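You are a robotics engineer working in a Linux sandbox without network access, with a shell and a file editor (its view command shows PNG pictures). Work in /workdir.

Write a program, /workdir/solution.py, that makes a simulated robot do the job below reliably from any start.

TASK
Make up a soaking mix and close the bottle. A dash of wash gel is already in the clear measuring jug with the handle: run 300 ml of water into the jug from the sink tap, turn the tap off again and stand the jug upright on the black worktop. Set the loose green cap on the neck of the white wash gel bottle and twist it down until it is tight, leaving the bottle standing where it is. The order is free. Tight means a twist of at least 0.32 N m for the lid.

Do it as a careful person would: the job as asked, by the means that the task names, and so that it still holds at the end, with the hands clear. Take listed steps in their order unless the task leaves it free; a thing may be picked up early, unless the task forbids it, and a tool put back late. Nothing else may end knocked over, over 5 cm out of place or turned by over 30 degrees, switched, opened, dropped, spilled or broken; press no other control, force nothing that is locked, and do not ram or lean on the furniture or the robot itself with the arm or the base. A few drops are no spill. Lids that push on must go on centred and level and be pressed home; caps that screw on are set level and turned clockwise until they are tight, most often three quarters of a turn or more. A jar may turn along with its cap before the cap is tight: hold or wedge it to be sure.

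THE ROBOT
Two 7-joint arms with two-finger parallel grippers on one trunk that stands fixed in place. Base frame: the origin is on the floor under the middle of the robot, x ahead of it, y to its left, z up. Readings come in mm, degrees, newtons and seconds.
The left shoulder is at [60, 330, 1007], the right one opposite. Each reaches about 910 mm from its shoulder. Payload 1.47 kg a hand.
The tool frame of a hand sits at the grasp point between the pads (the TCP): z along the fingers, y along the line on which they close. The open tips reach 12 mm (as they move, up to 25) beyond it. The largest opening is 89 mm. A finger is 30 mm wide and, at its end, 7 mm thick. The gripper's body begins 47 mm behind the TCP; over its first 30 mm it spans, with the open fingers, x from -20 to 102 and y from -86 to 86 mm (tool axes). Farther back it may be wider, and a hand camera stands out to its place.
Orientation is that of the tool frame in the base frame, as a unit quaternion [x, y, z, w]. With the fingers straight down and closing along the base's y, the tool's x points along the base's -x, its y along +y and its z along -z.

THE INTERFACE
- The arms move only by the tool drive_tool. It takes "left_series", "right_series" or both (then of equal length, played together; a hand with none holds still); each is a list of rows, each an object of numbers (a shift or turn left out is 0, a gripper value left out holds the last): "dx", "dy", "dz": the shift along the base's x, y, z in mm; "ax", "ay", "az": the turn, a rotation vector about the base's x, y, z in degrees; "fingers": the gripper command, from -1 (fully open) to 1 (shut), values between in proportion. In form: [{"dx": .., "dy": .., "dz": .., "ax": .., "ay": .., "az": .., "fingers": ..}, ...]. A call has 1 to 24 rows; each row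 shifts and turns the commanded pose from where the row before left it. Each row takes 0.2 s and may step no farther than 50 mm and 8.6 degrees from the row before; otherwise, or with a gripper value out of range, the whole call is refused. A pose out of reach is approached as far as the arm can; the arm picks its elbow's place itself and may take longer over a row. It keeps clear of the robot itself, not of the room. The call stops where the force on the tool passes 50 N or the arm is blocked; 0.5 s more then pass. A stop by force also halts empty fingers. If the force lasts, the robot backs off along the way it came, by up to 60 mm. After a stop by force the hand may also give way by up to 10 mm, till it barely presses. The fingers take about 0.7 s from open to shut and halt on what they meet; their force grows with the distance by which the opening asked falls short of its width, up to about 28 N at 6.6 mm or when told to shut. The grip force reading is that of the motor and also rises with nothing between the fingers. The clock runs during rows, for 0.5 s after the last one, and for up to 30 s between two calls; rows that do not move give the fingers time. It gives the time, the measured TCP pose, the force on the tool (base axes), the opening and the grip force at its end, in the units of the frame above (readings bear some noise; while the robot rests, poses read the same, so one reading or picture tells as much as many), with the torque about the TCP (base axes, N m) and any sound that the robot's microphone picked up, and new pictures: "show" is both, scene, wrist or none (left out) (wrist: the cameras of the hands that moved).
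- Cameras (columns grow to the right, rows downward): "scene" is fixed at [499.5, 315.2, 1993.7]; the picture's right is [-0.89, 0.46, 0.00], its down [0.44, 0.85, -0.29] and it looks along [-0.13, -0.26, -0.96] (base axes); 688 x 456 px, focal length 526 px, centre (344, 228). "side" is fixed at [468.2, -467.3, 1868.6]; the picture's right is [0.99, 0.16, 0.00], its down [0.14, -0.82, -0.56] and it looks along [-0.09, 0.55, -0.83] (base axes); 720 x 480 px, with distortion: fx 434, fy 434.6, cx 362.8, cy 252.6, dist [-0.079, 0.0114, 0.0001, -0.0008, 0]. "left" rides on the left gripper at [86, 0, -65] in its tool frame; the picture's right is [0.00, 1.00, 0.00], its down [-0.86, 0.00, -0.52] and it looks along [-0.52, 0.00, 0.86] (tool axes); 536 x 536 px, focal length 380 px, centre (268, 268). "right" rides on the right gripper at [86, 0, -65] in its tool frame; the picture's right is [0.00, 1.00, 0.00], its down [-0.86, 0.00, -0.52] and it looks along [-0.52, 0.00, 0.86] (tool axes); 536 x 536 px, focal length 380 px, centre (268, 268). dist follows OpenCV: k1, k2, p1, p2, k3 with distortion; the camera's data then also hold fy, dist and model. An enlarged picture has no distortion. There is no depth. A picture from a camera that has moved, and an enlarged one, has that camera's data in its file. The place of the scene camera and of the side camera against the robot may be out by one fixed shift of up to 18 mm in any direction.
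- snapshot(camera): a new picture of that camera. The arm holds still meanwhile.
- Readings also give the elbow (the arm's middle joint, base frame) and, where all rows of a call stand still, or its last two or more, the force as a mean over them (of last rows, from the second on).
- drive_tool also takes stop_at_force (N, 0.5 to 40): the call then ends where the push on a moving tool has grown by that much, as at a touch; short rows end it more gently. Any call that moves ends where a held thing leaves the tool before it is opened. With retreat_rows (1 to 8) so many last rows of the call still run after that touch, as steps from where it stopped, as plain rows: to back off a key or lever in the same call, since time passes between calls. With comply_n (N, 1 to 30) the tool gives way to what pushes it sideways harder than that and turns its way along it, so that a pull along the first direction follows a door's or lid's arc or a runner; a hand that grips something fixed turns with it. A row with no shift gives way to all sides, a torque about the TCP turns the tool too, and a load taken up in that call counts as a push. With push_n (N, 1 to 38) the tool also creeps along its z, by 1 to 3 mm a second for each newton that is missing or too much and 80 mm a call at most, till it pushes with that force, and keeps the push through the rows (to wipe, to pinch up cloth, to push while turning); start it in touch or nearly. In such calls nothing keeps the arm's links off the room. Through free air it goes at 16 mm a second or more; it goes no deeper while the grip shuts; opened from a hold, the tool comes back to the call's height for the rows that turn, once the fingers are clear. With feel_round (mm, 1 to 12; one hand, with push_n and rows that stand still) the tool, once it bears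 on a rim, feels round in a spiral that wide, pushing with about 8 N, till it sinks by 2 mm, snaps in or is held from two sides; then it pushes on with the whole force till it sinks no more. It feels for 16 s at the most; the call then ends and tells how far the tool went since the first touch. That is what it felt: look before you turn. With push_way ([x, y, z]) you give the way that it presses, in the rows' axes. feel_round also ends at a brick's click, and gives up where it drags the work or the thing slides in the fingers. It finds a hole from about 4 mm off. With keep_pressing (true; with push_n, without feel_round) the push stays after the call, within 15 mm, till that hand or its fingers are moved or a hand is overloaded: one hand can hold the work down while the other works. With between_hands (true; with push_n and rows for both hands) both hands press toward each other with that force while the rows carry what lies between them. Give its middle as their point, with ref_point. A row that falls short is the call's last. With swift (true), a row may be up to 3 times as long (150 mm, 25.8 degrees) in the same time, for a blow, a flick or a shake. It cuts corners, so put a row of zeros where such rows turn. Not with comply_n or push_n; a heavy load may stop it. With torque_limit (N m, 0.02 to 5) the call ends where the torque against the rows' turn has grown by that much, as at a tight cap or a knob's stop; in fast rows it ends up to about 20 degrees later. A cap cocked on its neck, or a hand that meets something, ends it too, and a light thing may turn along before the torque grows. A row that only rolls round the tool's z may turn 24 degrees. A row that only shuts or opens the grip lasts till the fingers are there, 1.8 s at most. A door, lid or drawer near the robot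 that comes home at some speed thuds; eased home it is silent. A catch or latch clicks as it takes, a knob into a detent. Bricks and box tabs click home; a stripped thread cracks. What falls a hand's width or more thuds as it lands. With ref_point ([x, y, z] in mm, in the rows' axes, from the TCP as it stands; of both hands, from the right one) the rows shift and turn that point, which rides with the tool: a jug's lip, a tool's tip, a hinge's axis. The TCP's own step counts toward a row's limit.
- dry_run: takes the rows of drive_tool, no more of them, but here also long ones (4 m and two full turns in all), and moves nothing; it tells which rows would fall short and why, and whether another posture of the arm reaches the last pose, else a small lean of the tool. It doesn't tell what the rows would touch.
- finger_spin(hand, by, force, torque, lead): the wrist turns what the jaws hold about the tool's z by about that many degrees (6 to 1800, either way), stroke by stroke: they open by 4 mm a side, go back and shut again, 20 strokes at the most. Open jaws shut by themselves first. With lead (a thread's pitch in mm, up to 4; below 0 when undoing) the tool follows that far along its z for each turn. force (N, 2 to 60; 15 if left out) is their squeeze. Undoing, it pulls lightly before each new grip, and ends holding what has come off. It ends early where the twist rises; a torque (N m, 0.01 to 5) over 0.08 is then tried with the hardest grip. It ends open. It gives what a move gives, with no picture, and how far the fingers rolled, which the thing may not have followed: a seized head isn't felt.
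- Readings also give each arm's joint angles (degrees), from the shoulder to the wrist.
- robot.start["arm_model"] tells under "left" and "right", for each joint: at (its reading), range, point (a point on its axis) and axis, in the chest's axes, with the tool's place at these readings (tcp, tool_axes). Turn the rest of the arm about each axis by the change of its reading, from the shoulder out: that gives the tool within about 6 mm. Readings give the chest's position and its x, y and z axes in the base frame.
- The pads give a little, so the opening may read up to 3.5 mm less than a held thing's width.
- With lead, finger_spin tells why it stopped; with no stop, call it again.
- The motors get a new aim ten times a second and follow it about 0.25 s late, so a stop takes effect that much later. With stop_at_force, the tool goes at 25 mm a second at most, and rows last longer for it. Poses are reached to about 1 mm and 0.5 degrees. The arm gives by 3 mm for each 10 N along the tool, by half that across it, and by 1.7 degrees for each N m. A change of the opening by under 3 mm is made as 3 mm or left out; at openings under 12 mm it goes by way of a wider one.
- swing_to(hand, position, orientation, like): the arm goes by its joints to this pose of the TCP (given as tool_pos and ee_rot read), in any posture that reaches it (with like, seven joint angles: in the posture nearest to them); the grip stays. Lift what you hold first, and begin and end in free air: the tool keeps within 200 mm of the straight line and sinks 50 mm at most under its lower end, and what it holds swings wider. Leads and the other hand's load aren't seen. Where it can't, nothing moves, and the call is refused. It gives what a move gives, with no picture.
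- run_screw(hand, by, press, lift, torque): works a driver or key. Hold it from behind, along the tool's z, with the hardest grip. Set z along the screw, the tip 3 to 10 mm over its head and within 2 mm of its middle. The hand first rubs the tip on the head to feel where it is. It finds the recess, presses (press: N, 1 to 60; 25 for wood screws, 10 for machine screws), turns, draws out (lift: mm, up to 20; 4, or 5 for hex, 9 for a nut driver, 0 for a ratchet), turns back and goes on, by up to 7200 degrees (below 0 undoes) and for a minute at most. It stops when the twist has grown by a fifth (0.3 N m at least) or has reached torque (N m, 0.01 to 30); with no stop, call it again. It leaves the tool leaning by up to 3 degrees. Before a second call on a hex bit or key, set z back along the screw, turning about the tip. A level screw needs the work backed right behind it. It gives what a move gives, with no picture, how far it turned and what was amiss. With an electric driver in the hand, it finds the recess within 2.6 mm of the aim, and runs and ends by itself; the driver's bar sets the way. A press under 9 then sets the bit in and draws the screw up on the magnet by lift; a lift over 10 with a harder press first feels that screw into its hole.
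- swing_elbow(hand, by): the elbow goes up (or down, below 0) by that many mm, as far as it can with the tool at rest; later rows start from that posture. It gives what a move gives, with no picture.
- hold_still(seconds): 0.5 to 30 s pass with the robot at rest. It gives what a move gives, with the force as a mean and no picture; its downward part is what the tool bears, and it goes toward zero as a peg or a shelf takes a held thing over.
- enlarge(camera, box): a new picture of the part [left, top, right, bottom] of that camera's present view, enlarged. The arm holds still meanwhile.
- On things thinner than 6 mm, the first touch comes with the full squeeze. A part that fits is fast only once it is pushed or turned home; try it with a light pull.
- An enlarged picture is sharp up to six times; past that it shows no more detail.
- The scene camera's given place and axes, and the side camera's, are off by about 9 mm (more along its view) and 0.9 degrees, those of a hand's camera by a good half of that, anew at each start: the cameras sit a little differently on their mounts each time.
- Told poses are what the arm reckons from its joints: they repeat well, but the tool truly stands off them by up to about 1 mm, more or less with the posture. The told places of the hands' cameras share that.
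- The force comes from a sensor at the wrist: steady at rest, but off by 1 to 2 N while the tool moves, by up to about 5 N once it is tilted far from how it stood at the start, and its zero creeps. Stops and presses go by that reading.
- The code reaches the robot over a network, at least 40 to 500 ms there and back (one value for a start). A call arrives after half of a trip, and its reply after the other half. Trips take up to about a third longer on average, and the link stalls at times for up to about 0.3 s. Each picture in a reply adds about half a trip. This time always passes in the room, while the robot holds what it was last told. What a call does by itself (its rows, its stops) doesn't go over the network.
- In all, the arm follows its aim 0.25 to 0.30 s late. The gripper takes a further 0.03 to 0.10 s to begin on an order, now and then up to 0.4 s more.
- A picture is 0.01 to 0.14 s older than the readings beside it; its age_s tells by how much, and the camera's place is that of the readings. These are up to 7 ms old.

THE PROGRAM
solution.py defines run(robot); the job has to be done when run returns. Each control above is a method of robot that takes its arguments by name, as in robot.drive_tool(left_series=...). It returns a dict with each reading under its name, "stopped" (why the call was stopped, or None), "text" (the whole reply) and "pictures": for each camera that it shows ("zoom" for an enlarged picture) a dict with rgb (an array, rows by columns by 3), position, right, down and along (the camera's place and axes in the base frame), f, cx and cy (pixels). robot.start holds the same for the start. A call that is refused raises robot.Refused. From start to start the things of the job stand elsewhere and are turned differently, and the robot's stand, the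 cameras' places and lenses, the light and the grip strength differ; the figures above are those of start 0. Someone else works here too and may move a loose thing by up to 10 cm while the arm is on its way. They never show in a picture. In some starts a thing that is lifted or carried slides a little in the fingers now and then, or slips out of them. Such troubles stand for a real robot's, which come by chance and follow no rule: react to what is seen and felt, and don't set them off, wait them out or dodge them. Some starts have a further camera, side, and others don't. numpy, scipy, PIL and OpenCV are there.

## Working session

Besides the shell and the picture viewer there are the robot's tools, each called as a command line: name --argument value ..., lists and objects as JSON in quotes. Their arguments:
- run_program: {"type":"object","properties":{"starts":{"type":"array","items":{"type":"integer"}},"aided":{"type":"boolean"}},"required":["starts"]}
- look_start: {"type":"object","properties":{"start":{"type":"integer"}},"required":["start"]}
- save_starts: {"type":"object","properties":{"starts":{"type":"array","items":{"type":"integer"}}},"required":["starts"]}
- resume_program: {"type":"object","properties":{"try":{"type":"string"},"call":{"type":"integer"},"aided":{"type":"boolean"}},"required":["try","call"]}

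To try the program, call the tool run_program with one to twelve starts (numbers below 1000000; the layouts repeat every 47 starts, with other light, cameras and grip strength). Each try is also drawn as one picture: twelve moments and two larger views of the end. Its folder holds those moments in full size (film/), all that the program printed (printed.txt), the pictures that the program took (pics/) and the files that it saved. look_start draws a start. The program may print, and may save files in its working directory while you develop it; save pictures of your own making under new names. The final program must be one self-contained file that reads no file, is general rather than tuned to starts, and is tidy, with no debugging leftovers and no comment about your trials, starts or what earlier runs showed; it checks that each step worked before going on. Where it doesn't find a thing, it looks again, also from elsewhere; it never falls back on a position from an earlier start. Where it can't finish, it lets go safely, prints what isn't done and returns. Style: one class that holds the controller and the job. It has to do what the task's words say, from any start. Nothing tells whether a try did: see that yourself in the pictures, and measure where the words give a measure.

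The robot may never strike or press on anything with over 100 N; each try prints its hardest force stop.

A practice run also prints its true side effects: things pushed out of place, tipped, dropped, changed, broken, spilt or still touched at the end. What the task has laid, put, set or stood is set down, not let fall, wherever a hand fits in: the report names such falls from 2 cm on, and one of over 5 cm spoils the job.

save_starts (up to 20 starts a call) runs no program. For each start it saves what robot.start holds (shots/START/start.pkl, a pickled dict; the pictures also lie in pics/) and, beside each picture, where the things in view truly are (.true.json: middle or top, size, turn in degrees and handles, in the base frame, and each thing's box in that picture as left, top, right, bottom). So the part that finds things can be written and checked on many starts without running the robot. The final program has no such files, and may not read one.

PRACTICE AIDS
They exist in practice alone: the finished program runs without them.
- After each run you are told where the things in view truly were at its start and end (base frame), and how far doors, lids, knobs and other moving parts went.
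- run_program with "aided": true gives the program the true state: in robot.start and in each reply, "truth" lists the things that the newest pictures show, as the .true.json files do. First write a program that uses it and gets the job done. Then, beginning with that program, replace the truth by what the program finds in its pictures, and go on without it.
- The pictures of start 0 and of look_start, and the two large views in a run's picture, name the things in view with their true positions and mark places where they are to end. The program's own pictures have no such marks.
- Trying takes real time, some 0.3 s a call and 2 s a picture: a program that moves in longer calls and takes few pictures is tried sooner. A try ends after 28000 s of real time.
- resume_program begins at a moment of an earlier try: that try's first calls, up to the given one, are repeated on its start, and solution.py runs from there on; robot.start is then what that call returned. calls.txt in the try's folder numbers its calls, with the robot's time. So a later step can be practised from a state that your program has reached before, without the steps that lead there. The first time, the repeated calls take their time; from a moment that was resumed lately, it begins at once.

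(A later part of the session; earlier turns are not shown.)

View /workdir/runs/043_start46/film.png

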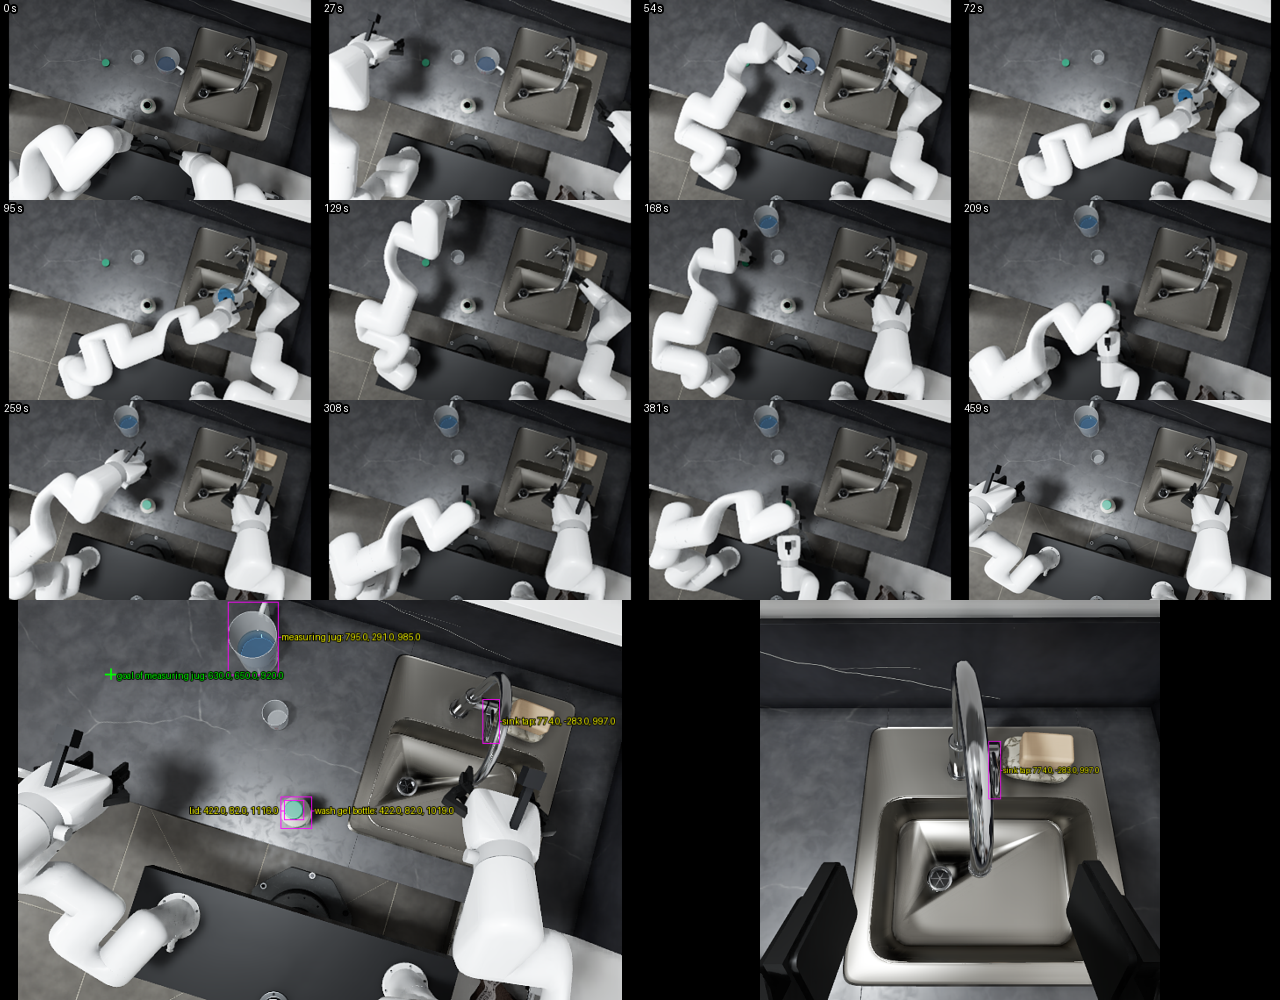

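```bash
cd /workdir; ls; wc -l src/*.py; cat mk.sh; cat src/a_head.py
```

```text
__pycache__
dev
mk.sh
old
pics
runs
shots
solution.py
src
start0
  227 src/a_head.py
  162 src/b_see.py
  243 src/c_ctrl.py
  182 src/d_see.py
  155 src/e_jug.py
  337 src/f_cap.py
    4 src/z_run.py
 1310 total
#!/bin/bash
cd /workdir
cat src/[a-z]_*.py "$@" > solution.py && python3 -m py_compile solution.py
"""Runs 300 ml of tap water into the measuring jug and screws the cap onto the wash gel bottle.

Lengths are in mm, angles in degrees, forces in N and torques in N m. A pose is a pair (place, axes).
"""
import contextlib
import itertools

import cv2
import numpy as np
from scipy.spatial.transform import Rotation

LEFT, RIGHT = "left", "right"
JUG, BOTTLE, CAPPED, CAP, CUP, TAP = "jug", "bottle", "capped bottle", "cap", "cup", "tap"
UP = np.array([0.0, 0.0, 1.0])

# The job.
WATER, WATER_TOLERANCE, WATER_WEIGHT = 300.0, 8.0, 0.00981
LEVER_LIFT, LEVER_PRESS, FOAM_TIME = 11.0, 4.0, 4.0
TIGHT = 0.32
ATTEMPTS = 8
CARRY_HEIGHT, EASY_REACH = 32.0, 740.0

# The grip on the jug's rim: the hand's tilt under the spout and its tilts to fetch the jug, and the openings that go
# over the rim and hold it.
FILLING_TILT, JUG_TILTS, JUG_APPROACH, JUG_WIDTHS = 40, (40, 50, 60), 33, (3, 18)

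# Capping: tilts of the hand, and the openings that go round the cap, hold it and let go of it. A bottle that only the
# worktop holds gets a part of the thread's three quarters of a turn from the fingers, and the rest from the palm, with
# the first tilt and stroke that the arm has room for.
CAP_TILTS, CAP_APPROACH, CAP_WIDTHS, CAP_RELEASE = (0, 15, 25, 35, 45), 58, (34, 42), 52
FREE_TURN, PALM_PUSH = 225.0, 45.5
PALM_STROKES = [*itertools.product((12, 22, 32, 42), (84, 49)), (42, 28), (52, 28)]

# Where the cap passes from hand to hand, and the roll of the left and the right hand there.
HANDOVER, HANDOVER_ROLLS = np.array([470.0, 80.0, 1310.0]), (-45, -45)

# The robot: the widest opening, how far the arm gives for each newton and how far it may give at rest, and in the
# tool frame the place of the force sensor and a hand camera's place and axes (right, down, along).
ROW_TIME, OPEN, GIVE, MOST_GIVE = 0.2, 88.8, 0.85, 35.0
SENSOR_PLACE = np.array([0.0, 0.0, -165.0])
CAMERA_PLACE = np.array([86.0, 0.0, -65.0])
CAMERA_AXES = np.array([[0.0, 1.0, 0.0], [-0.856, 0.0, -0.517], [-0.517, 0.0, 0.856]]).T

# The arm: the least bend of the elbow in a plan and in a move, the wrist's place behind and beside the TCP and its
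# easy reach, and balls that cover forearm and elbow (from the wrist: along the forearm's axis, as a share of the way
# to the elbow, outward along the wrist's axis and along the elbow's, and the radius).
PLANNED_BEND, LEAST_BEND = 42.0, 28.0
WRIST_BEHIND, WRIST_BESIDE, WRIST_REACH = 247.0, 76.0, 628.0
FOREARM = np.array([(along, 0, 0, 0, 50) for along in range(0, 343, 57)]
                   + [(along, 0, 50, 0, 50) for along in (0, 60, 120)]
                   + [(0, 1, 0, 0, 60), (0, 1, 0, 82, 54), (275, 0, 0, 82, 54)])

# In the tool frame: the middle of the palm's edge, and the edges of an open finger that the hand's camera sees.
PALM_EDGE = np.array([-19.0, 0.0, -47.0])
FINGER_EDGES = np.array([((-14.7, 44.4, -22), (-14.7, 44.4, 7)), ((-9, 44.5, 11.4), (10, 44.5, 11.4)),
                         ((14, 47, 11.9), (14, 50.5, 11.9)), ((15, 51.7, 9), (15, 51.7, 1)),
                         ((15, 52.25, -3.5), (15, 52.7, -14))])

# The least heights of the ways between two poses.
DETOURS = (0, 1200, 1290, 1380)

# Where the hand cameras look from (eye, target and facing), in rounds; a later round is for what is still missing.
SINK_VIEWS = [[((470, -260, 1430), (600, -230, 920), 0), ((560, -400, 1420), (690, -240, 920), 15)],
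              [((430, -150, 1430), (640, -260, 920), 0), ((430, -420, 1430), (620, -300, 920), 25)]]
WORKTOP_VIEWS = [[((420, 380, 1420), (450, 390, 920), 0), ((580, 390, 1390), (630, 400, 920), 0),
                  ((580, 130, 1390), (630, 100, 920), -20), ((420, 110, 1420), (450, 80, 920), -20)],
                 [((360, 0, 1420), (370, -30, 920), -20), ((600, 70, 1380), (840, -10, 920), -20),
                  ((620, 290, 1380), (850, 290, 920), 0), ((590, 500, 1380), (790, 560, 920), 20),
                  ((510, 580, 1400), (580, 650, 920), 20), ((360, 520, 1420), (380, 560, 920), 10),
                  ((350, 260, 1420), (360, 260, 920), 0)]]
PARKING = {LEFT: WORKTOP_VIEWS[0][0], RIGHT: ((550, -230, 1430), (720, -230, 920), 0)}

# The share of a thing's outline that makes a sighting sure. Nothing else looks like the jug, so less will do for that.
SURE_SHARE, JUG_SHARE = 0.6, 0.42

# The loose things: radii, and heights above the floor as they stand on the worktop.
WORKTOP = 920.0
JUG_RADIUS, JUG_TOP, JUG_SLOPE, GEL_LEVEL = 52.5, 1050.0, 0.061, 925.0
JUG_HANDLE = [((55, 0, 1030), (90, 0, 1030), 8), ((90, 0, 1030), (90, 0, 955), 8)]
BOTTLE_RADIUS, BOTTLE_SHOULDER, COLLAR_RADIUS, COLLAR_TOP = 33.0, 1050.0, 18.0, 1100.0
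MOUTH_RADIUS, NECK_RADIUS, NECK_TOP, CAPPED_TOP = 14.6, 15.4, 1118.0, 1123.0
CAP_RADIUS, CAP_HEIGHT, CAP_OVERLAP = 19.0, 16.0, 9.5
CUP_RADIUS, CUP_TOP = 30.0, 990.0

# The sink unit in its own frame: the origin is on the floor under the tap, and x points to the back wall.
SINK_TOP, SINK, BASIN = 922.0, (-367, 99, -282, 184), (-335, -61, -245, 147)
SPOUT = (-217, -22, 1124)
LEVER_PIVOT, LEVER_GRIP = (0, -59, 992), (-69, -59, 1008)
LEVER_GRIP_AXES = Rotation.from_euler("yx", (30, -120), degrees=True).as_matrix()
TAP_BEND = [(-108.5 * (1 - np.cos(a)), -11 * (1 - np.cos(a)), 1130 + 104 * np.sin(a)) for a in np.linspace(0, np.pi, 7)]
TAP_RODS = [((0, 0, 920), (0, 0, 1030), 22), ((0, 0, 1030), TAP_BEND[0], 12), ((0, 0, 992), (0, -52, 992), 20),
            ((0, -59, 1000), (-83, -59, 1008), 12)] + [(a, b, 12) for a, b in zip(TAP_BEND, TAP_BEND[1:])]
SOAP_DISH, SOAP_RADIUS = (20, -155, 990), 62.0
WORKTOP_FRONT, BACK_WALL, SIDE_WALL, SHELF_FRONT, SHELF_BOTTOM = -460.0, 142.0, -394.0, -131.0, 1560.0
STANDS = {LEFT: [(x, y, 0) for x in range(-340, 1, 40) for y in range(360, 881, 40)],
          RIGHT: [(x, y, 0) for x in range(-380, -139, 40) for y in range(250, 451, 40)]}


def unit(v):
    v = np.asarray(v, float)
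    return v / np.maximum(np.linalg.norm(v, axis=-1, keepdims=True), 1e-9)


def heading(angle):
    """The level unit vector (or vectors) at this azimuth."""
    a = np.radians(angle)
    return np.stack([np.cos(a), np.sin(a), np.zeros_like(a)], -1)


def azimuth(v):
    return float(np.degrees(np.arctan2(v[1], v[0])))


def wrap(angle):
    return (angle + 180) % 360 - 180


def turn(vector):
    """The rotation matrix of a rotation vector."""
    return cv2.Rodrigues(np.radians(np.asarray(vector, float)))[0]


def turn_between(start, end):
    """The rotation vector that takes one orientation to another."""
    return Rotation.from_matrix(end @ start.T).as_rotvec(degrees=True)


def placed(points, place):
    """Points of a thing's own frame in the base frame; the place is x, y and the turn about the vertical."""
    return np.asarray(points, float) @ turn(UP * place[2]).T + (place[0], place[1], 0)


def pose_of(place):
    return np.r_[place[:2], 0.0], turn(UP * place[2])


def shifted(pose, by):
    return pose[0] + by, pose[1]


def backed(pose, by):
    """The pose drawn back along its fingers."""
    return shifted(pose, -by * pose[1][:, 2])


def swivelled(pose, centre, rotation):
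    """The pose after a turn about a point."""
    return centre + turn(rotation) @ (pose[0] - centre), turn(rotation) @ pose[1]


def leaning(facing, tilt):
    """A tool that points down with its camera on the side `facing`, its tips swung that way by `tilt`."""
    return turn(UP * facing) @ turn((0, -tilt, 0)) @ np.diag([1.0, -1.0, -1.0])


def looking(eye, target, facing):
    """The tool pose that has its camera at `eye`, aimed at `target`, with the picture's top toward `facing`."""
    along = unit(np.subtract(target, eye))
    down = unit(along * (along @ heading(facing)) - heading(facing))
    axes = np.array([np.cross(down, along), down, along]).T @ CAMERA_AXES.T
    return np.asarray(eye, float) - axes @ CAMERA_PLACE, axes


def glide(start, end, long_way=False, step=35.0, swivel=7.0):
    """The poses on the straight way to another pose; a turn about the vertical keeps a held thing level."""
    (p0, a0), (p1, a1) = start, end
    twist = wrap(2 * azimuth(Rotation.from_matrix(a1 @ a0.T).as_quat()[:1:-1]))
    swing = turn_between(a0, turn(-UP * twist) @ a1)
    if long_way:
        twist -= np.copysign(360.0, twist)
    n = int(max(np.linalg.norm(p1 - p0) / step, np.hypot(np.linalg.norm(swing), twist) / swivel)) + 1
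    return [(p0 + (p1 - p0) * t, turn(UP * twist * t) @ turn(swing * t) @ a0) for t in np.arange(1, n + 1) / n]


def rows_apart(start, end):
    """The distance between two poses, in the longest steps that a row may take with some margin."""
    return max(np.linalg.norm(end[0] - start[0]) / 44, np.linalg.norm(turn_between(start[1], end[1])) / 8)


def thinned(poses):
    """The way from the first pose through the others, in steps that are neither too long nor needlessly short."""
    way = poses[:1]
    for pose, following in zip(poses[1:], poses[2:] + [None]):
        if following is None or rows_apart(way[-1], following) > 1:
            way += [pose] if rows_apart(way[-1], pose) <= 1 else glide(way[-1], pose)
    return way[1:]


def tip_depth(gap):
    """How far the finger tips reach past the TCP at this opening."""
    return np.sqrt(55.0 ** 2 - (gap / 2 - 9) ** 2) - 30.2


def hand_balls(gap):
    """Balls (x, y, z, radius) in the tool frame that cover the hand at this opening."""
    tip = tip_depth(gap)
    balls = [(93, 0, -82, 22), (62, 0, -106, 13), (-38, 0, -102, 25), (0, 0, -70, 28), (0, 0, -170, 52),
             (0, 0, -215, 46), (0, 0, -252, 46)]
    for side in (-1, 1):
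        for x in (-10, 10):
            balls.append((x, side * (gap / 2 + 3.5), tip - 6, 6))
            balls += [(x, side * (gap / 2 + 6.5), tip - back, 7.5) for back in (19, 31, 43)]
        balls += [(0, side * (gap / 2 + 12), tip - 56, 15), (0, side * (42 + 0.38 * gap), -46 - 0.25 * gap, 13),
                  (0, side * 30, -70, 29), (0, side * 26, -100, 34), (0, side * 20, -128, 40)]
    return np.array(balls, float)


def surface_radius(level):
    """The radius of the liquid's surface where it has this height in the standing jug."""
    return JUG_RADIUS - (JUG_TOP - level) * JUG_SLOPE


def water_at(level):
    """The ml of water that raise the surface from the gel's level to this one."""
    return np.pi * (surface_radius(level) ** 3 - surface_radius(GEL_LEVEL) ** 3) / (3000 * JUG_SLOPE)


def level_of(water):
    levels = np.arange(WORKTOP, JUG_TOP)
    return np.interp(water, water_at(levels), levels)


def jug_balls(place, grip):
    """Balls in the tool frame that cover the jug standing at `place` in a hand at the pose `grip`."""
    points = [heading(a) * (32 + z / 14) + UP * (WORKTOP + z) for a in range(0, 360, 45) for z in (15, 48, 82, 115)]
    points += [(85, 0, z) for z in (960, 985, 1010, 1030)]
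    return np.c_[(placed(points, place) - grip[0]) @ grip[1], np.full(len(points), 15.0)]
```

```bash
cd /workdir; cat src/f_cap.py
```

```text
    # ---- Setting the cap on

    @staticmethod
    def cap_grip(foot, facing, tilt):
        """The pose that holds a cap whose underside is centred at `foot`, the fingers ending just short of that."""
        axes, inset = leaning(facing, tilt), min(tilt / 3, 8.0)
        rise = 2.5 + (16 - inset) * np.sin(np.radians(tilt))
        return foot + rise * UP - axes @ (-inset, 0, tip_depth(2 * CAP_RADIUS)), axes

    def neck(self, depth=0.0):
        return placed((0, 0, NECK_TOP - depth), self.places[BOTTLE])

    def over_neck(self, facing, tilt):
        """The pose from which the left camera sees the bottle's neck past a held cap."""
        return self.cap_grip(self.neck() + 32 * UP - 50 * heading(facing), facing, tilt)

    def plan_neck(self, posture, tilts, strokes):
        """The facing and tilt in which the left hand gets to the neck, and the stroke that it can turn there."""
        outward, fingers = azimuth(self.neck() - self.shoulder(LEFT)), hand_balls(CAP_RELEASE)
        for tilt, stroke, aside in itertools.product(tilts, strokes, (0, 40, -40, 80, -80)):
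            facing = outward + aside + stroke / 2
            first, last = (self.cap_grip(self.neck(CAP_OVERLAP), f, tilt) for f in (facing, facing - stroke))
            there = self.route(LEFT, posture, self.over_neck(facing, tilt), fingers)[1]
            for pose in (shifted(first, 40 * UP), first, last, shifted(last, 40 * UP)):
                there = self.straight(LEFT, there, pose, fingers, [BOTTLE])
            if there:
                return facing, tilt, stroke
        return None

    def plan_cap(self):
        """The facing and tilt of a grip on the loose cap that also serves on the neck, and the facing there."""
        foot, fingers = placed((0, 0, WORKTOP), self.places[CAP]), hand_balls(CAP_APPROACH)
        outward = azimuth(foot - self.shoulder(LEFT))
        tilts = [tilt for tilt in CAP_TILTS if self.plan_neck(self.posture(LEFT), [tilt], [0])]
        for least_room, tilt, aside in itertools.product((20, 8), tilts, sorted(range(-165, 181, 15), key=abs)):
            grip = self.cap_grip(foot, outward + aside, tilt)
            if self.clearance(LEFT, self.body(LEFT, grip, None, fingers), [CAP, WORKTOP]) < least_room:
                continue
            above = self.route(LEFT, self.posture(LEFT), backed(grip, 60), fingers)[1]
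            at_neck = self.straight(LEFT, above, grip, fingers, [CAP, WORKTOP]) and self.plan_neck(above, [tilt], [0])
            if at_neck:
                return outward + aside, tilt, at_neck[0]
        raise RuntimeError("no grip on the cap takes it to the bottle")

    def take_cap(self, facing, tilt):
        self.set_fingers(LEFT, CAP_APPROACH)
        self.travel(LEFT, backed(self.cap_grip(placed((0, 0, WORKTOP), self.places[CAP]), facing, tilt), 60))
        self.confirm(CAP)
        self.take_up(CAP, self.cap_grip(placed((0, 0, WORKTOP), self.places[CAP]), facing, tilt), *CAP_WIDTHS)
        self.move(LEFT, backed(self.pose(LEFT), 60))
        self.check_held()

    def turn_cap_over(self, tilt):
        """Passes the held cap to the right hand, which faces the left one and so stands it down the other way up."""
        giving, taking = (swivelled(self.cap_grip(HANDOVER - UP * CAP_HEIGHT / 2, roll, lean), HANDOVER, (way, 0, 0))
                          for roll, lean, way in zip(HANDOVER_ROLLS, (tilt, 0), (-90, 90)))
        self.park(LEFT)
        self.set_fingers(RIGHT, CAP_APPROACH)
        self.travel(RIGHT, backed(taking, 90))
        self.travel(LEFT, giving)
        self.settle(LEFT, giving, 1.0)
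        self.reach_for(RIGHT, taking, CAP)
        self.grasp(RIGHT, CAP, *CAP_WIDTHS)
        self.held, self.carrier = (CAP, np.zeros(3), self.cap_grip(WORKTOP * UP, 0, 0)), RIGHT
        del self.ways_out[RIGHT]
        self.note_way_out(LEFT, CAP_APPROACH, (0, 90, 0))
        self.withdraw(LEFT)
        self.park(LEFT)
        self.clear_hands()

    def feel_for_neck(self, on_rim, facing):
        """Lowers the cap again and again, each time where the neck most likely is, for as long as it meets the rim at
        the level that is expected. Returns how far below that level it last touched."""
        grid = np.mgrid[-4:4.1:0.25, -4:4.1:0.25].reshape(2, -1).T
        offsets, chances = grid @ heading(facing + np.array([0, 90])), np.exp(-grid ** 2 @ (0.25, 0.5))
        for _ in range(12):
            aim = shifted(on_rim, offsets[chances.argmax()])
            self.settle(LEFT, shifted(aim, 4 * UP), 0.6)
            self.move(LEFT, shifted(aim, -(CAP_OVERLAP + 8) * UP), 1.1, stop_at_force=2.0)
            self.check_held()
            touch = self.pose(LEFT)[0] - on_rim[0]
            if abs(touch[2]) > 2:
                break
            chances *= 1 - 0.9 * np.exp(-np.sum((offsets - touch)[:, :2] ** 2, 1) / 1.3)
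            self.move(LEFT, shifted(self.pose(LEFT), 4 * UP))
        return -touch[2]

    def set_cap_on(self):
        """Takes the loose cap, sets it over the neck and lets go. A touch at an odd level tells that the cap slid in
        the fingers; if it keeps meeting the rim wherever it is lowered, it is upside down."""
        taking, tilt, facing = self.plan_cap()
        self.take_cap(taking, tilt)
        searches = 0
        for _ in range(5):
            self.travel(LEFT, self.over_neck(facing, tilt))
            foot, axes = self.cap_in_hand(self.confirm(BOTTLE)), leaning(facing, tilt)
            if foot is None:
                break
            on_rim = self.neck() - axes @ foot, axes
            way = glide(self.pose(LEFT), shifted(on_rim, 20 * UP), step=15.0)
            if self.follow(LEFT, way + [shifted(on_rim, z * UP) for z in (15, 11, 8, 6, 4, 4)], stop_at_force=3.0):
                self.check_held()
                sunk = on_rim[0][2] - self.pose(LEFT)[0][2]
            else:
                sunk = self.feel_for_neck(on_rim, facing)
            if -3 < sunk - CAP_OVERLAP < 6:
                self.held, self.cap_is_on, self.cap_turn = None, True, 0.0
                self.note_way_out(LEFT, CAP_RELEASE, 40 * UP)
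                self.withdraw(LEFT)
                return
            self.move(LEFT, shifted(on_rim, 28 * UP), 5.0)
            self.note_slide(np.clip(sunk, -8, 8))
            searches += abs(sunk) <= 2
            if searches == 2:
                self.turn_cap_over(tilt)
                break
        self.set_down()
        raise RuntimeError("the cap did not go over the neck")

    # ---- Screwing the cap down

    def plan_strokes(self):
        for strokes in ((100, 70, 45), (22,)):
            plan = self.plan_neck(self.posture(LEFT), CAP_TILTS, strokes)
            if plan:
                return plan
        raise RuntimeError("the left hand cannot turn at the bottle's neck")

    def bottle_grip(self, facing, tilt, short):
        return self.neck(NECK_TOP - BOTTLE_SHOULDER + 18) - short * heading(facing), leaning(facing, tilt)

    def hold_bottle(self):
        """Takes the standing bottle by its body with the right hand. Returns False if it is out of reach, or if the arm
        was stopped on its way there before."""
        outward, fingers, grips = azimuth(self.neck() - self.shoulder(RIGHT)), hand_balls(OPEN), []
        for aside, tilt, short in itertools.product(range(-90, 91, 6), (90, 84), (3, 11)):
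            grip = self.bottle_grip(outward + aside, tilt, short)
            bodies = [self.body(RIGHT, backed(grip, back), None, fingers) for back in (0, 35, 70)]
            room = self.clearance(RIGHT, np.concatenate(bodies), [BOTTLE])
            if room > 12 and np.linalg.norm(grip[0] - self.shoulder(RIGHT)) < 910:
                grips.append((abs(aside) / 10 + (90 - tilt + short) / 2 - min(room, 30), outward + aside, tilt, short))
        parked = looking(*PARKING[RIGHT])
        for _, *choice in sorted(grips)[:40 if self.may_hold_bottle else 0]:
            grip = self.bottle_grip(*choice)
            there = self.route(RIGHT, self.posture(RIGHT), backed(grip, 70), fingers)[1]
            if self.straight(RIGHT, there, grip, fingers, [BOTTLE]) and self.route(RIGHT, there, parked, fingers)[0]:
                self.set_fingers(RIGHT, OPEN)
                self.may_hold_bottle = False
                self.travel(RIGHT, backed(grip, 70))
                self.may_hold_bottle = True
                self.confirm(BOTTLE)
                self.reach_for(RIGHT, self.bottle_grip(*choice), BOTTLE)
                self.set_fingers(RIGHT, 2 * BOTTLE_RADIUS + 6)
                self.grasp(RIGHT, BOTTLE, 2 * BOTTLE_RADIUS - 6, 2 * BOTTLE_RADIUS + 6)
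                return True
        return False

    def grip_cap(self, facing, tilt):
        """Takes the fingers round the cap on the neck to this facing, and grips it."""
        self.set_fingers(LEFT, CAP_RELEASE)
        self.swivel(LEFT, self.neck(), UP * wrap(facing - azimuth(self.pose(LEFT)[1][:, 0])), 8.0)
        self.settle(LEFT, self.cap_grip(self.neck(CAP_OVERLAP + 1), facing, tilt), 1.0)
        self.grasp(LEFT, CAP, *CAP_WIDTHS)

    def wrench(self):
        """The force on the left tool, and the torque that resists its clockwise turn about the bottle's axis. After a
        rest, the torque is rid of the noise that the force reading adds to it."""
        force = self.reading(LEFT, "wrist_force")
        mean = np.array(self.state.get("left_mean force", force))
        place, axes = self.pose(LEFT)
        shares = np.cross(place - self.neck(), mean) + np.cross(axes @ SENSOR_PLACE, mean - force)
        return mean, (self.reading(LEFT, "wrist_torque") + shares / 1000)[2]

    def run_cap_down(self, facing, tilt, stroke, push, limit, total):
        """Turns the cap clockwise under a push, stroke by stroke, till it has made the total turn or the torque stops
        it twice in one place. Returns whether it was stopped."""
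        left, was_stopped = 0.0, False
        while self.cap_turn < total - 10:
            if left < 15:
                self.grip_cap(facing, tilt)
                left = min(stroke, total - self.cap_turn)
            start = azimuth(self.pose(LEFT)[1][:, 0])
            self.drive(LEFT, [self.row(-UP * push * GIVE / 2)] * 2)
            stopped = self.swivel(LEFT, self.neck(), -UP * left, 4.5, torque_limit=limit)
            step = wrap(start - azimuth(self.pose(LEFT)[1][:, 0]))
            if stopped and was_stopped and step < 14:
                return True
            if not stopped:
                self.drive(LEFT, [self.row(UP * push * GIVE)])
            self.cap_turn, left, was_stopped = self.cap_turn + step, left - step, stopped
        return False

    def tighten_gripped(self, facing, tilt, stroke):
        """Screws down the cap of the held bottle, at last in small steps. Returns the twist that it took."""
        if not self.run_cap_down(facing, tilt, stroke, 4.0, 0.12, self.cap_turn + 540):
            raise RuntimeError("the cap does not meet its seat")
        self.grip_cap(facing, tilt)
        self.rest()
        slack = twist = self.wrench()[1]
        for _ in range(12):
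            self.swivel(LEFT, self.neck(), -UP * 3.5, 4.0)
            self.rest()
            twist = self.wrench()[1]
            if twist - slack > 1.4 * TIGHT:
                break
        self.set_fingers(LEFT, CAP_RELEASE)
        self.rest()
        return twist - self.wrench()[1]

    def palm_pose(self, facing, tilt):
        """The pose that has the palm's edge just over the middle of the cap."""
        axes = leaning(facing, tilt)
        return self.neck(NECK_TOP - CAPPED_TOP - 5) - axes @ PALM_EDGE, axes

    def plan_palm(self):
        """The facing and tilt from which the open hand can turn with its palm's edge on the cap, and its stroke."""
        outward, fingers = azimuth(self.neck() - self.shoulder(LEFT)), hand_balls(OPEN)
        for (tilt, stroke), aside in itertools.product(PALM_STROKES, (0, 30, -30, 60, -60)):
            facing = outward + aside + stroke / 2
            first, last = self.palm_pose(facing, tilt), self.palm_pose(facing - stroke, tilt)
            there = self.route(LEFT, self.posture(LEFT), backed(first, 75), fingers)[1]
            for pose in (first, last, backed(last, 75)):
                there = self.straight(LEFT, there, pose, fingers, [BOTTLE])
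            if there:
                return facing, tilt, stroke
        raise RuntimeError("the palm does not get onto the cap")

    def palm_stroke(self, stroke):
        """Presses the palm straight down on the cap and turns it in steps, three of them on its seat. Where the arm
        gives too far to keep up the whole push at rest, each step dips to it. The worktop's hold grows with the push,
        and so does the twist that a slipping bottle passes on to the cap. Returns that twist, or 0 if the stroke ends
        before it is known. The torque's zero changes as the hand turns, so it is read anew at the end."""
        self.rest()
        force, _ = bias, slack = self.wrench()
        aim, seated = self.pose(LEFT)[0][2], []
        for _ in range(60):
            push, given = force - bias, self.pose(LEFT)[0][2] - aim
            deeper = min((PALM_PUSH - push[2]) * GIVE * 0.85, MOST_GIVE - given, 12)
            rows = [self.row(np.r_[push[:2] * 0.2, -deeper] / 2)] * 2
            turning = deeper < 2 and push[2] > PALM_PUSH / 2 and np.hypot(*push[:2]) < 3
            if turning:
                dip = UP * max(given * (PALM_PUSH / push[2] - 1) - deeper, 0) / 2
                rows += [self.row(-dip)] * 2 + [self.row(rotation=-2 * UP)] * 3 + [self.row(dip, -0.5 * UP)] * 2
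            stopped = self.drive(LEFT, rows, ref_point=(self.pose(LEFT)[1] @ PALM_EDGE).tolist())
            force, torque = self.wrench()
            aim, stroke = self.pose(LEFT)[0][2] if stopped else aim - deeper, stroke - 7 * turning
            if turning and not stopped and (seated or torque - slack > TIGHT / 2):
                seated.append((torque, max(PALM_PUSH / (force - bias)[2], 1)))
            if stroke <= 0 or len(seated) == 3:
                break
        self.drive(LEFT, [self.row(UP * (self.pose(LEFT)[0][2] - aim + 8) / 4)] * 4)
        self.rest()
        slack = self.wrench()[1]
        twists = [(torque - slack) * scale for torque, scale in seated]
        twist = max(twists, default=0.0)
        return twist if twist > 1.25 * TIGHT or len(twists) == 3 and min(twists) > TIGHT / 2 else 0.0

    def tighten_pressed(self, facing, tilt, stroke):
        """Screws down the cap of a bottle that the worktop holds under the hand's push. Returns the twist it took."""
        self.run_cap_down(facing, tilt, stroke, 12.0, 0.09, FREE_TURN)
        for _ in range(6):
            self.withdraw(LEFT)
            self.set_fingers(LEFT, OPEN)
            facing, tilt, stroke = self.plan_palm()
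            self.travel(LEFT, backed(self.palm_pose(facing, tilt), 75))
            self.confirm(BOTTLE)
            self.reach_for(LEFT, self.palm_pose(facing, tilt), BOTTLE)
            twist = self.palm_stroke(stroke)
            if twist:
                return twist
        raise RuntimeError("the cap does not meet its seat")

    def close_bottle(self):
        """Sets the cap on and screws it tight, with the bottle in the right hand where that reaches it."""
        self.survey(BOTTLE, CAP)
        self.set_down()
        if not self.cap_is_on:
            self.set_cap_on()
        self.set_fingers(LEFT, CAP_RELEASE)
        facing, tilt, stroke = self.plan_strokes()
        self.travel(LEFT, self.over_neck(facing, tilt))
        self.confirm(BOTTLE)
        bottle_is_held = self.hold_bottle()
        if bottle_is_held:
            facing, tilt, stroke = self.plan_strokes()
            self.travel(LEFT, self.over_neck(facing, tilt))
            self.confirm(BOTTLE)
        grip = self.cap_grip(self.neck(CAP_OVERLAP + 1), facing, tilt)
        self.move(LEFT, shifted(grip, 40 * UP))
        self.reach_for(LEFT, grip, CAP)
        twist = (self.tighten_gripped if bottle_is_held else self.tighten_pressed)(facing, tilt, stroke)
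        self.withdraw(LEFT)
        self.withdraw(RIGHT)
        self.confirm(BOTTLE)
        first_time, self.tightness = not self.tightness, max(self.tightness, twist)
        if self.tightness < TIGHT and (first_time or bottle_is_held):
            raise RuntimeError(f"the cap took a twist of only {twist:.2f} N m")

    # ---- The job

    def attempt(self, step, attempts=ATTEMPTS):
        """Runs a step till it works, freeing the hands after each failure. Returns whether it worked."""
        for _ in range(attempts):
            try:
                step()
                return True
            except (RuntimeError, self.robot.Refused) as trouble:
                print(f"{step.__name__}: {trouble}")
                self.withdraw(RIGHT)
                self.withdraw(LEFT)
                with contextlib.suppress(RuntimeError):
                    self.park(RIGHT)
        return False

    def park(self, hand):
        self.travel(hand, looking(*PARKING[hand]))

    def clear_hands(self):
        self.set_down()
        self.park(self.carrier)
        self.park(RIGHT if self.carrier == LEFT else LEFT)

    def run(self):
        undone = ["the water", "the cap"]
        if self.attempt(self.find_sink):
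            for part, step in zip(undone.copy(), (self.fill_jug, self.close_bottle)):
                if self.attempt(step):
                    undone.remove(part)
                self.attempt(self.clear_hands, 2)
        print(f"Water in the jug: {self.water:.0f} ml. Twist on the cap: {self.tightness:.2f} N m.")
        if not self.tap_is_shut:
            undone.append("shutting the tap")
        if 0 < self.tightness < TIGHT:
            undone.append("the full twist")
        if undone:
            print("Not done:", ", ".join(undone))
```

```bash
cd /workdir; cat src/c_ctrl.py
```

```text
class SoakingMix:
    """The controller of both arms, and the job. A step that goes wrong raises RuntimeError."""

    def __init__(self, robot):
        self.robot = robot
        self.state = robot.start
        chest, chest_axes = np.array(self.state["chest position"]), np.array(self.state["chest axes"])
        self.arms = {hand: dict(at=np.array(m["at"]), limits=np.array(m["range"]).T,
                                points=chest + np.array(m["point"]) @ chest_axes,
                                axes=unit(np.array(m["axis"]) @ chest_axes),
                                tcp=chest + np.array(m["tcp"]) @ chest_axes,
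                                tool=(np.array(m["tool_axes"]) @ chest_axes).T)
                     for hand, m in robot.start["arm_model"].items()}
        self.mounts = {}        # of each hand's camera: its pose in the tool frame
        self.places = {}        # of each standing thing: x, y and its turn
        self.ways_out = {}      # of each hand that is at a thing: the opening and the shift (tool axes) that free it
        self.held = None        # what is carried: its name, where it stood, and the pose that took it
        self.carrier = LEFT     # the hand that carries it
        self.water = 0.0
        self.tare = 0.0         # the weight, in ml of water, that the left hand would bear with no water in the jug
        self.level_bias = 0.0   # how much too high the levels are seen in the held jug
        self.tap_is_shut = True
        self.may_hold_bottle = True
        self.cap_is_on = False
        self.cap_turn = 0.0     # how far the fingers have turned the cap since it was set on
        self.tightness = 0.0

    # ---- Readings and plain moves

    def reading(self, hand, name):
        return np.array(self.state[f"{hand}_{name}"], float)

    def pose(self, hand):
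        return self.reading(hand, "tool_pos"), Rotation.from_quat(self.reading(hand, "ee_rot")).as_matrix()

    def posture(self, hand):
        return self.pose(hand), self.reading(hand, "joint angles")

    def gap(self, hand):
        return float(self.reading(hand, "finger_gap"))

    def rest(self, seconds=0.5):
        self.state = self.robot.hold_still(seconds=seconds)

    @staticmethod
    def row(shift=(0, 0, 0), rotation=(0, 0, 0)):
        return dict(zip(("dx", "dy", "dz", "ax", "ay", "az"), map(float, (*shift, *rotation))))

    def drive(self, hand, rows, **options):
        """Plays rows of any number. Returns why they were stopped, or None."""
        for first in range(0, len(rows), 24):
            self.state = self.robot.drive_tool(**{f"{hand}_series": rows[first:first + 24]}, **options)
            if self.state["stopped"]:
                break
        return self.state["stopped"]

    def follow(self, hand, poses, **options):
        """Goes through these poses. Returns why it was stopped, or None."""
        poses = [self.pose(hand)] + list(poses)
        rows = [self.row(p1 - p0, turn_between(a0, a1)) for (p0, a0), (p1, a1) in zip(poses, poses[1:])]
        return self.drive(hand, rows, **options)

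    def move(self, hand, pose, step=15.0, **options):
        """Goes straight to a pose. Returns why it was stopped, or None."""
        return self.follow(hand, glide(self.pose(hand), pose, step=step), **options)

    def settle(self, hand, pose, within):
        """Trims the tool's place. Each move lands with some scatter, so only a part of the miss is taken up."""
        for _ in range(5):
            miss = pose[0] - self.pose(hand)[0]
            if np.linalg.norm(miss) < within:
                return
            self.drive(hand, [self.row(miss - unit(miss) * min(np.linalg.norm(miss) / 2, 0.6))])

    def reach_for(self, hand, pose, what):
        """Takes the open fingers straight to a pose at a thing, feeling for anything in the way."""
        start = self.pose(hand)[0]
        stopped = self.move(hand, pose, 5.0, stop_at_force=6.0)
        self.note_way_out(hand, self.gap(hand), start - self.pose(hand)[0])
        if stopped or np.linalg.norm(self.pose(hand)[0] - pose[0]) > 5:
            raise RuntimeError(f"the {hand} hand did not get to the {what}")
        self.settle(hand, pose, 1.0)

    def grasp(self, hand, what, narrowest, widest):
        self.set_fingers(hand, 0)
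        if not narrowest < self.gap(hand) < widest:
            raise RuntimeError(f"the fingers did not close on the {what}")

    def note_way_out(self, hand, gap, shift):
        self.ways_out[hand] = gap, shift @ self.pose(hand)[1]

    def withdraw(self, hand):
        """Opens a hand that is at a thing, and draws it out."""
        if hand in self.ways_out:
            gap, shift = self.ways_out.pop(hand)
            self.set_fingers(hand, gap)
            self.move(hand, shifted(self.pose(hand), self.pose(hand)[1] @ shift))

    def swivel(self, hand, centre, rotation, step, **options):
        """Turns the tool about a point, in one call. Returns why it was stopped, or None."""
        n = min(24, int(np.linalg.norm(rotation) / step) + 1)
        return self.drive(hand, [self.row(rotation=rotation / n)] * n,
                          ref_point=(centre - self.pose(hand)[0]).tolist(), **options)

    def set_fingers(self, hand, gap):
        self.drive(hand, [dict(fingers=float(np.clip(1 - 2 * gap / OPEN, -1, 1)))])

    # ---- Kinematics and planning

    def forward(self, hand, joints):
        """The tool's place and axes, and each joint's point and axis, at these joint angles."""
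        arm = self.arms[hand]
        rotation, shift, points, axes = np.eye(3), np.zeros(3), [], []
        for point, axis, angle in zip(arm["points"], arm["axes"], joints - arm["at"]):
            points.append(rotation @ point + shift)
            axes.append(rotation @ axis)
            rotation = rotation @ turn(axis * angle)
            shift = points[-1] - rotation @ point
        return rotation @ arm["tcp"] + shift, rotation @ arm["tool"], np.array(points), np.array(axes)

    def inverse(self, hand, pose, joints, bend):
        """Joint angles close to these that reach the pose with a bent elbow and clear of the stops, or None."""
        low, high = self.arms[hand]["limits"] + [[8], [-8]]
        low[3] = bend
        low, high, start = np.minimum(low, joints), np.maximum(high, joints), joints
        for _ in range(15):
            place, tool, points, axes = self.forward(hand, joints)
            miss = np.r_[(pose[0] - place) / 300, cv2.Rodrigues(pose[1] @ tool.T)[0].ravel()]
            if np.abs(miss).max() < 2e-3:
                return joints if np.abs(joints - start).max() < 35 else None
            jacobian = np.r_[np.cross(axes, place - points).T / 300, axes.T]
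            step = np.degrees(jacobian.T @ np.linalg.solve(jacobian @ jacobian.T + 5e-4 * np.eye(6), miss))
            joints = np.clip(joints + step * min(1, 20 / np.abs(step).max()), low, high)
        return None

    def shoulder(self, hand):
        return self.arms[hand]["points"][1]

    def body(self, hand, pose, joints, balls):
        """The balls of the hand at this pose in the base frame, with those of forearm and elbow if joints are given."""
        balls = np.c_[pose[0] + balls[:, :3] @ pose[1].T, balls[:, 3]]
        if joints is None:
            return balls
        _, _, points, axes = self.forward(hand, joints)
        forearm = points[3] - points[4]
        along, outward = unit(axes[4] * (axes[4] @ forearm)), 1 if hand == LEFT else -1
        centres = points[4] + FOREARM[:, :4] @ (along, forearm, outward * axes[5], outward * axes[3])
        return np.r_[balls, np.c_[centres, FOREARM[:, 4]]]

    def clearance(self, hand, balls, skip=()):
        """The least distance from these balls to the room, the other arm and the things not named in `skip`."""
        points, other = balls[:, :3], LEFT if hand == RIGHT else RIGHT
        rods = [(b[:3], b[:3], b[3]) for b in self.body(other, *self.posture(other), hand_balls(self.gap(other)))]
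        rods += [(self.shoulder(h) - 300 * UP, self.shoulder(h), 75) for h in (LEFT, RIGHT)]
        gaps, before_worktop = [], 0
        drums = {JUG: [(JUG_RADIUS + 2, JUG_TOP)], CUP: [(CUP_RADIUS, CUP_TOP)],
                 CAP: [(CAP_RADIUS, WORKTOP + CAP_HEIGHT)],
                 BOTTLE: [(BOTTLE_RADIUS, BOTTLE_SHOULDER + 15), (CAP_RADIUS + 3, NECK_TOP + 6)]}
        drums = [(self.places[name], *size) for name in drums if name in self.places and name not in skip
                 for size in drums[name]]
        for name, shape in ((JUG, JUG_HANDLE), (TAP, TAP_RODS)):
            if name in self.places:
                rods += [(*placed((a, b), self.places[name]), radius) for a, b, radius in shape]
        if TAP in self.places:
            x, y, z = ((points - placed((0, 0, 0), self.places[TAP])) @ turn(UP * self.places[TAP][2])).T
            gaps += [BACK_WALL - x, y - SIDE_WALL, np.maximum(SHELF_FRONT - x, SHELF_BOTTOM - z)]
            drums.append((placed(SOAP_DISH, self.places[TAP]), SOAP_RADIUS, SOAP_DISH[2]))
            before_worktop = np.maximum(WORKTOP_FRONT - x, 0)
        if WORKTOP not in skip:
            gaps.append(np.hypot(before_worktop, np.maximum(points[:, 2] - WORKTOP, 0)))
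        for place, radius, top in drums:
            beside = np.linalg.norm(points[:, :2] - place[:2], axis=1) - radius
            gaps.append(np.hypot(np.maximum(beside, 0), np.maximum(points[:, 2] - top, 0)))
        starts, ends, radii = map(np.array, zip(*rods))
        offsets, spans = points[:, None] - starts, ends - starts
        along = np.clip(np.sum(offsets * spans, 2) / np.maximum(np.sum(spans ** 2, 1), 1), 0, 1)
        gaps.append(np.min(np.linalg.norm(offsets - along[..., None] * spans, axis=2) - radii, 1))
        return np.min(np.min(gaps, 0) - balls[:, 3])

    def trace(self, hand, posture, poses, balls, skip=(), bend=PLANNED_BEND):
        """The posture at the end of these poses and the clearance along them; None and -inf if out of reach."""
        joints, bodies = posture[1], []
        for pose in poses:
            joints = self.inverse(hand, pose, joints, bend)
            if joints is None:
                return None, -np.inf
            bodies.append(self.body(hand, pose, joints, balls))
        return (poses[-1], joints), self.clearance(hand, np.concatenate(bodies), skip)

    def straight(self, hand, posture, goal, balls, skip=()):
        """The posture after a straight move, or None if that move is not free."""
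        if posture is None:
            return None
        end, room = self.trace(hand, posture, glide(posture[0], goal, step=20.0), balls, skip)
        return end if room > 6 else None

    def within_reach(self, hand, pose):
        """The pose, drawn toward the shoulder as far as it takes to keep the elbow bent."""
        arm = backed(pose, WRIST_BEHIND)[0] - self.shoulder(hand)
        x, y, z = arm @ pose[1]
        return shifted(pose, -unit(arm) * max(np.hypot(np.hypot(x, y) - WRIST_BESIDE, z) - WRIST_REACH, 0))

    def route(self, hand, posture, goal, balls, detours=DETOURS, bend=PLANNED_BEND):
        """The poses of a free way to the goal, direct or over the things, and the posture there; or two Nones."""
        best = None, None
        if posture is None or self.clearance(hand, self.body(hand, goal, None, balls)) < 0:
            return best
        ends = min(self.clearance(hand, self.body(hand, *end, balls)) for end in (posture, (goal, None)))
        most_room = min(6, ends - 2)
        for long_way, height in itertools.product((False, True), detours):
            start, end = [shifted(pose, UP * max(height - pose[0][2], 0)) for pose in (posture[0], goal)]
            poses = glide(start, end, long_way)
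            if height:
                poses = glide(posture[0], start) + poses + glide(end, goal)
                poses = thinned([posture[0]] + [self.within_reach(hand, pose) for pose in poses] + [goal])
            there, room = self.trace(hand, posture, poses, balls, bend=bend)
            if room > most_room:
                best, most_room = (poses, there), room
            if most_room > min(35, ends - 2) and best[0]:
                break
        return best

    def loaded(self, hand):
        """The balls in the tool frame that cover a hand and, if it holds that, the jug."""
        balls = hand_balls(self.gap(hand))
        return np.r_[balls, jug_balls(*self.held[1:])] if hand == LEFT and self.held and self.held[0] == JUG else balls

    def travel(self, hand, goal, detours=DETOURS):
        """Takes the hand, with what it carries, along a free way to the goal. If it is stopped, it goes back."""
        balls = self.loaded(hand)
        poses = (self.route(hand, self.posture(hand), goal, balls, detours)[0]
                 or self.route(hand, self.posture(hand), goal, balls, detours, LEAST_BEND)[0])
        if poses is None:
            raise RuntimeError(f"the {hand} hand finds no free way")
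        back = poses[::-1] + [self.pose(hand)]
        stopped = self.follow(hand, poses)
        self.check_held()
        if stopped or np.linalg.norm(self.pose(hand)[0] - goal[0]) > 10:
            nearest = np.argmin([rows_apart(self.pose(hand), pose) for pose in back])
            self.follow(hand, thinned([self.pose(hand)] + back[nearest:]))
            raise RuntimeError(f"the {hand} hand did not arrive: {stopped}")
```

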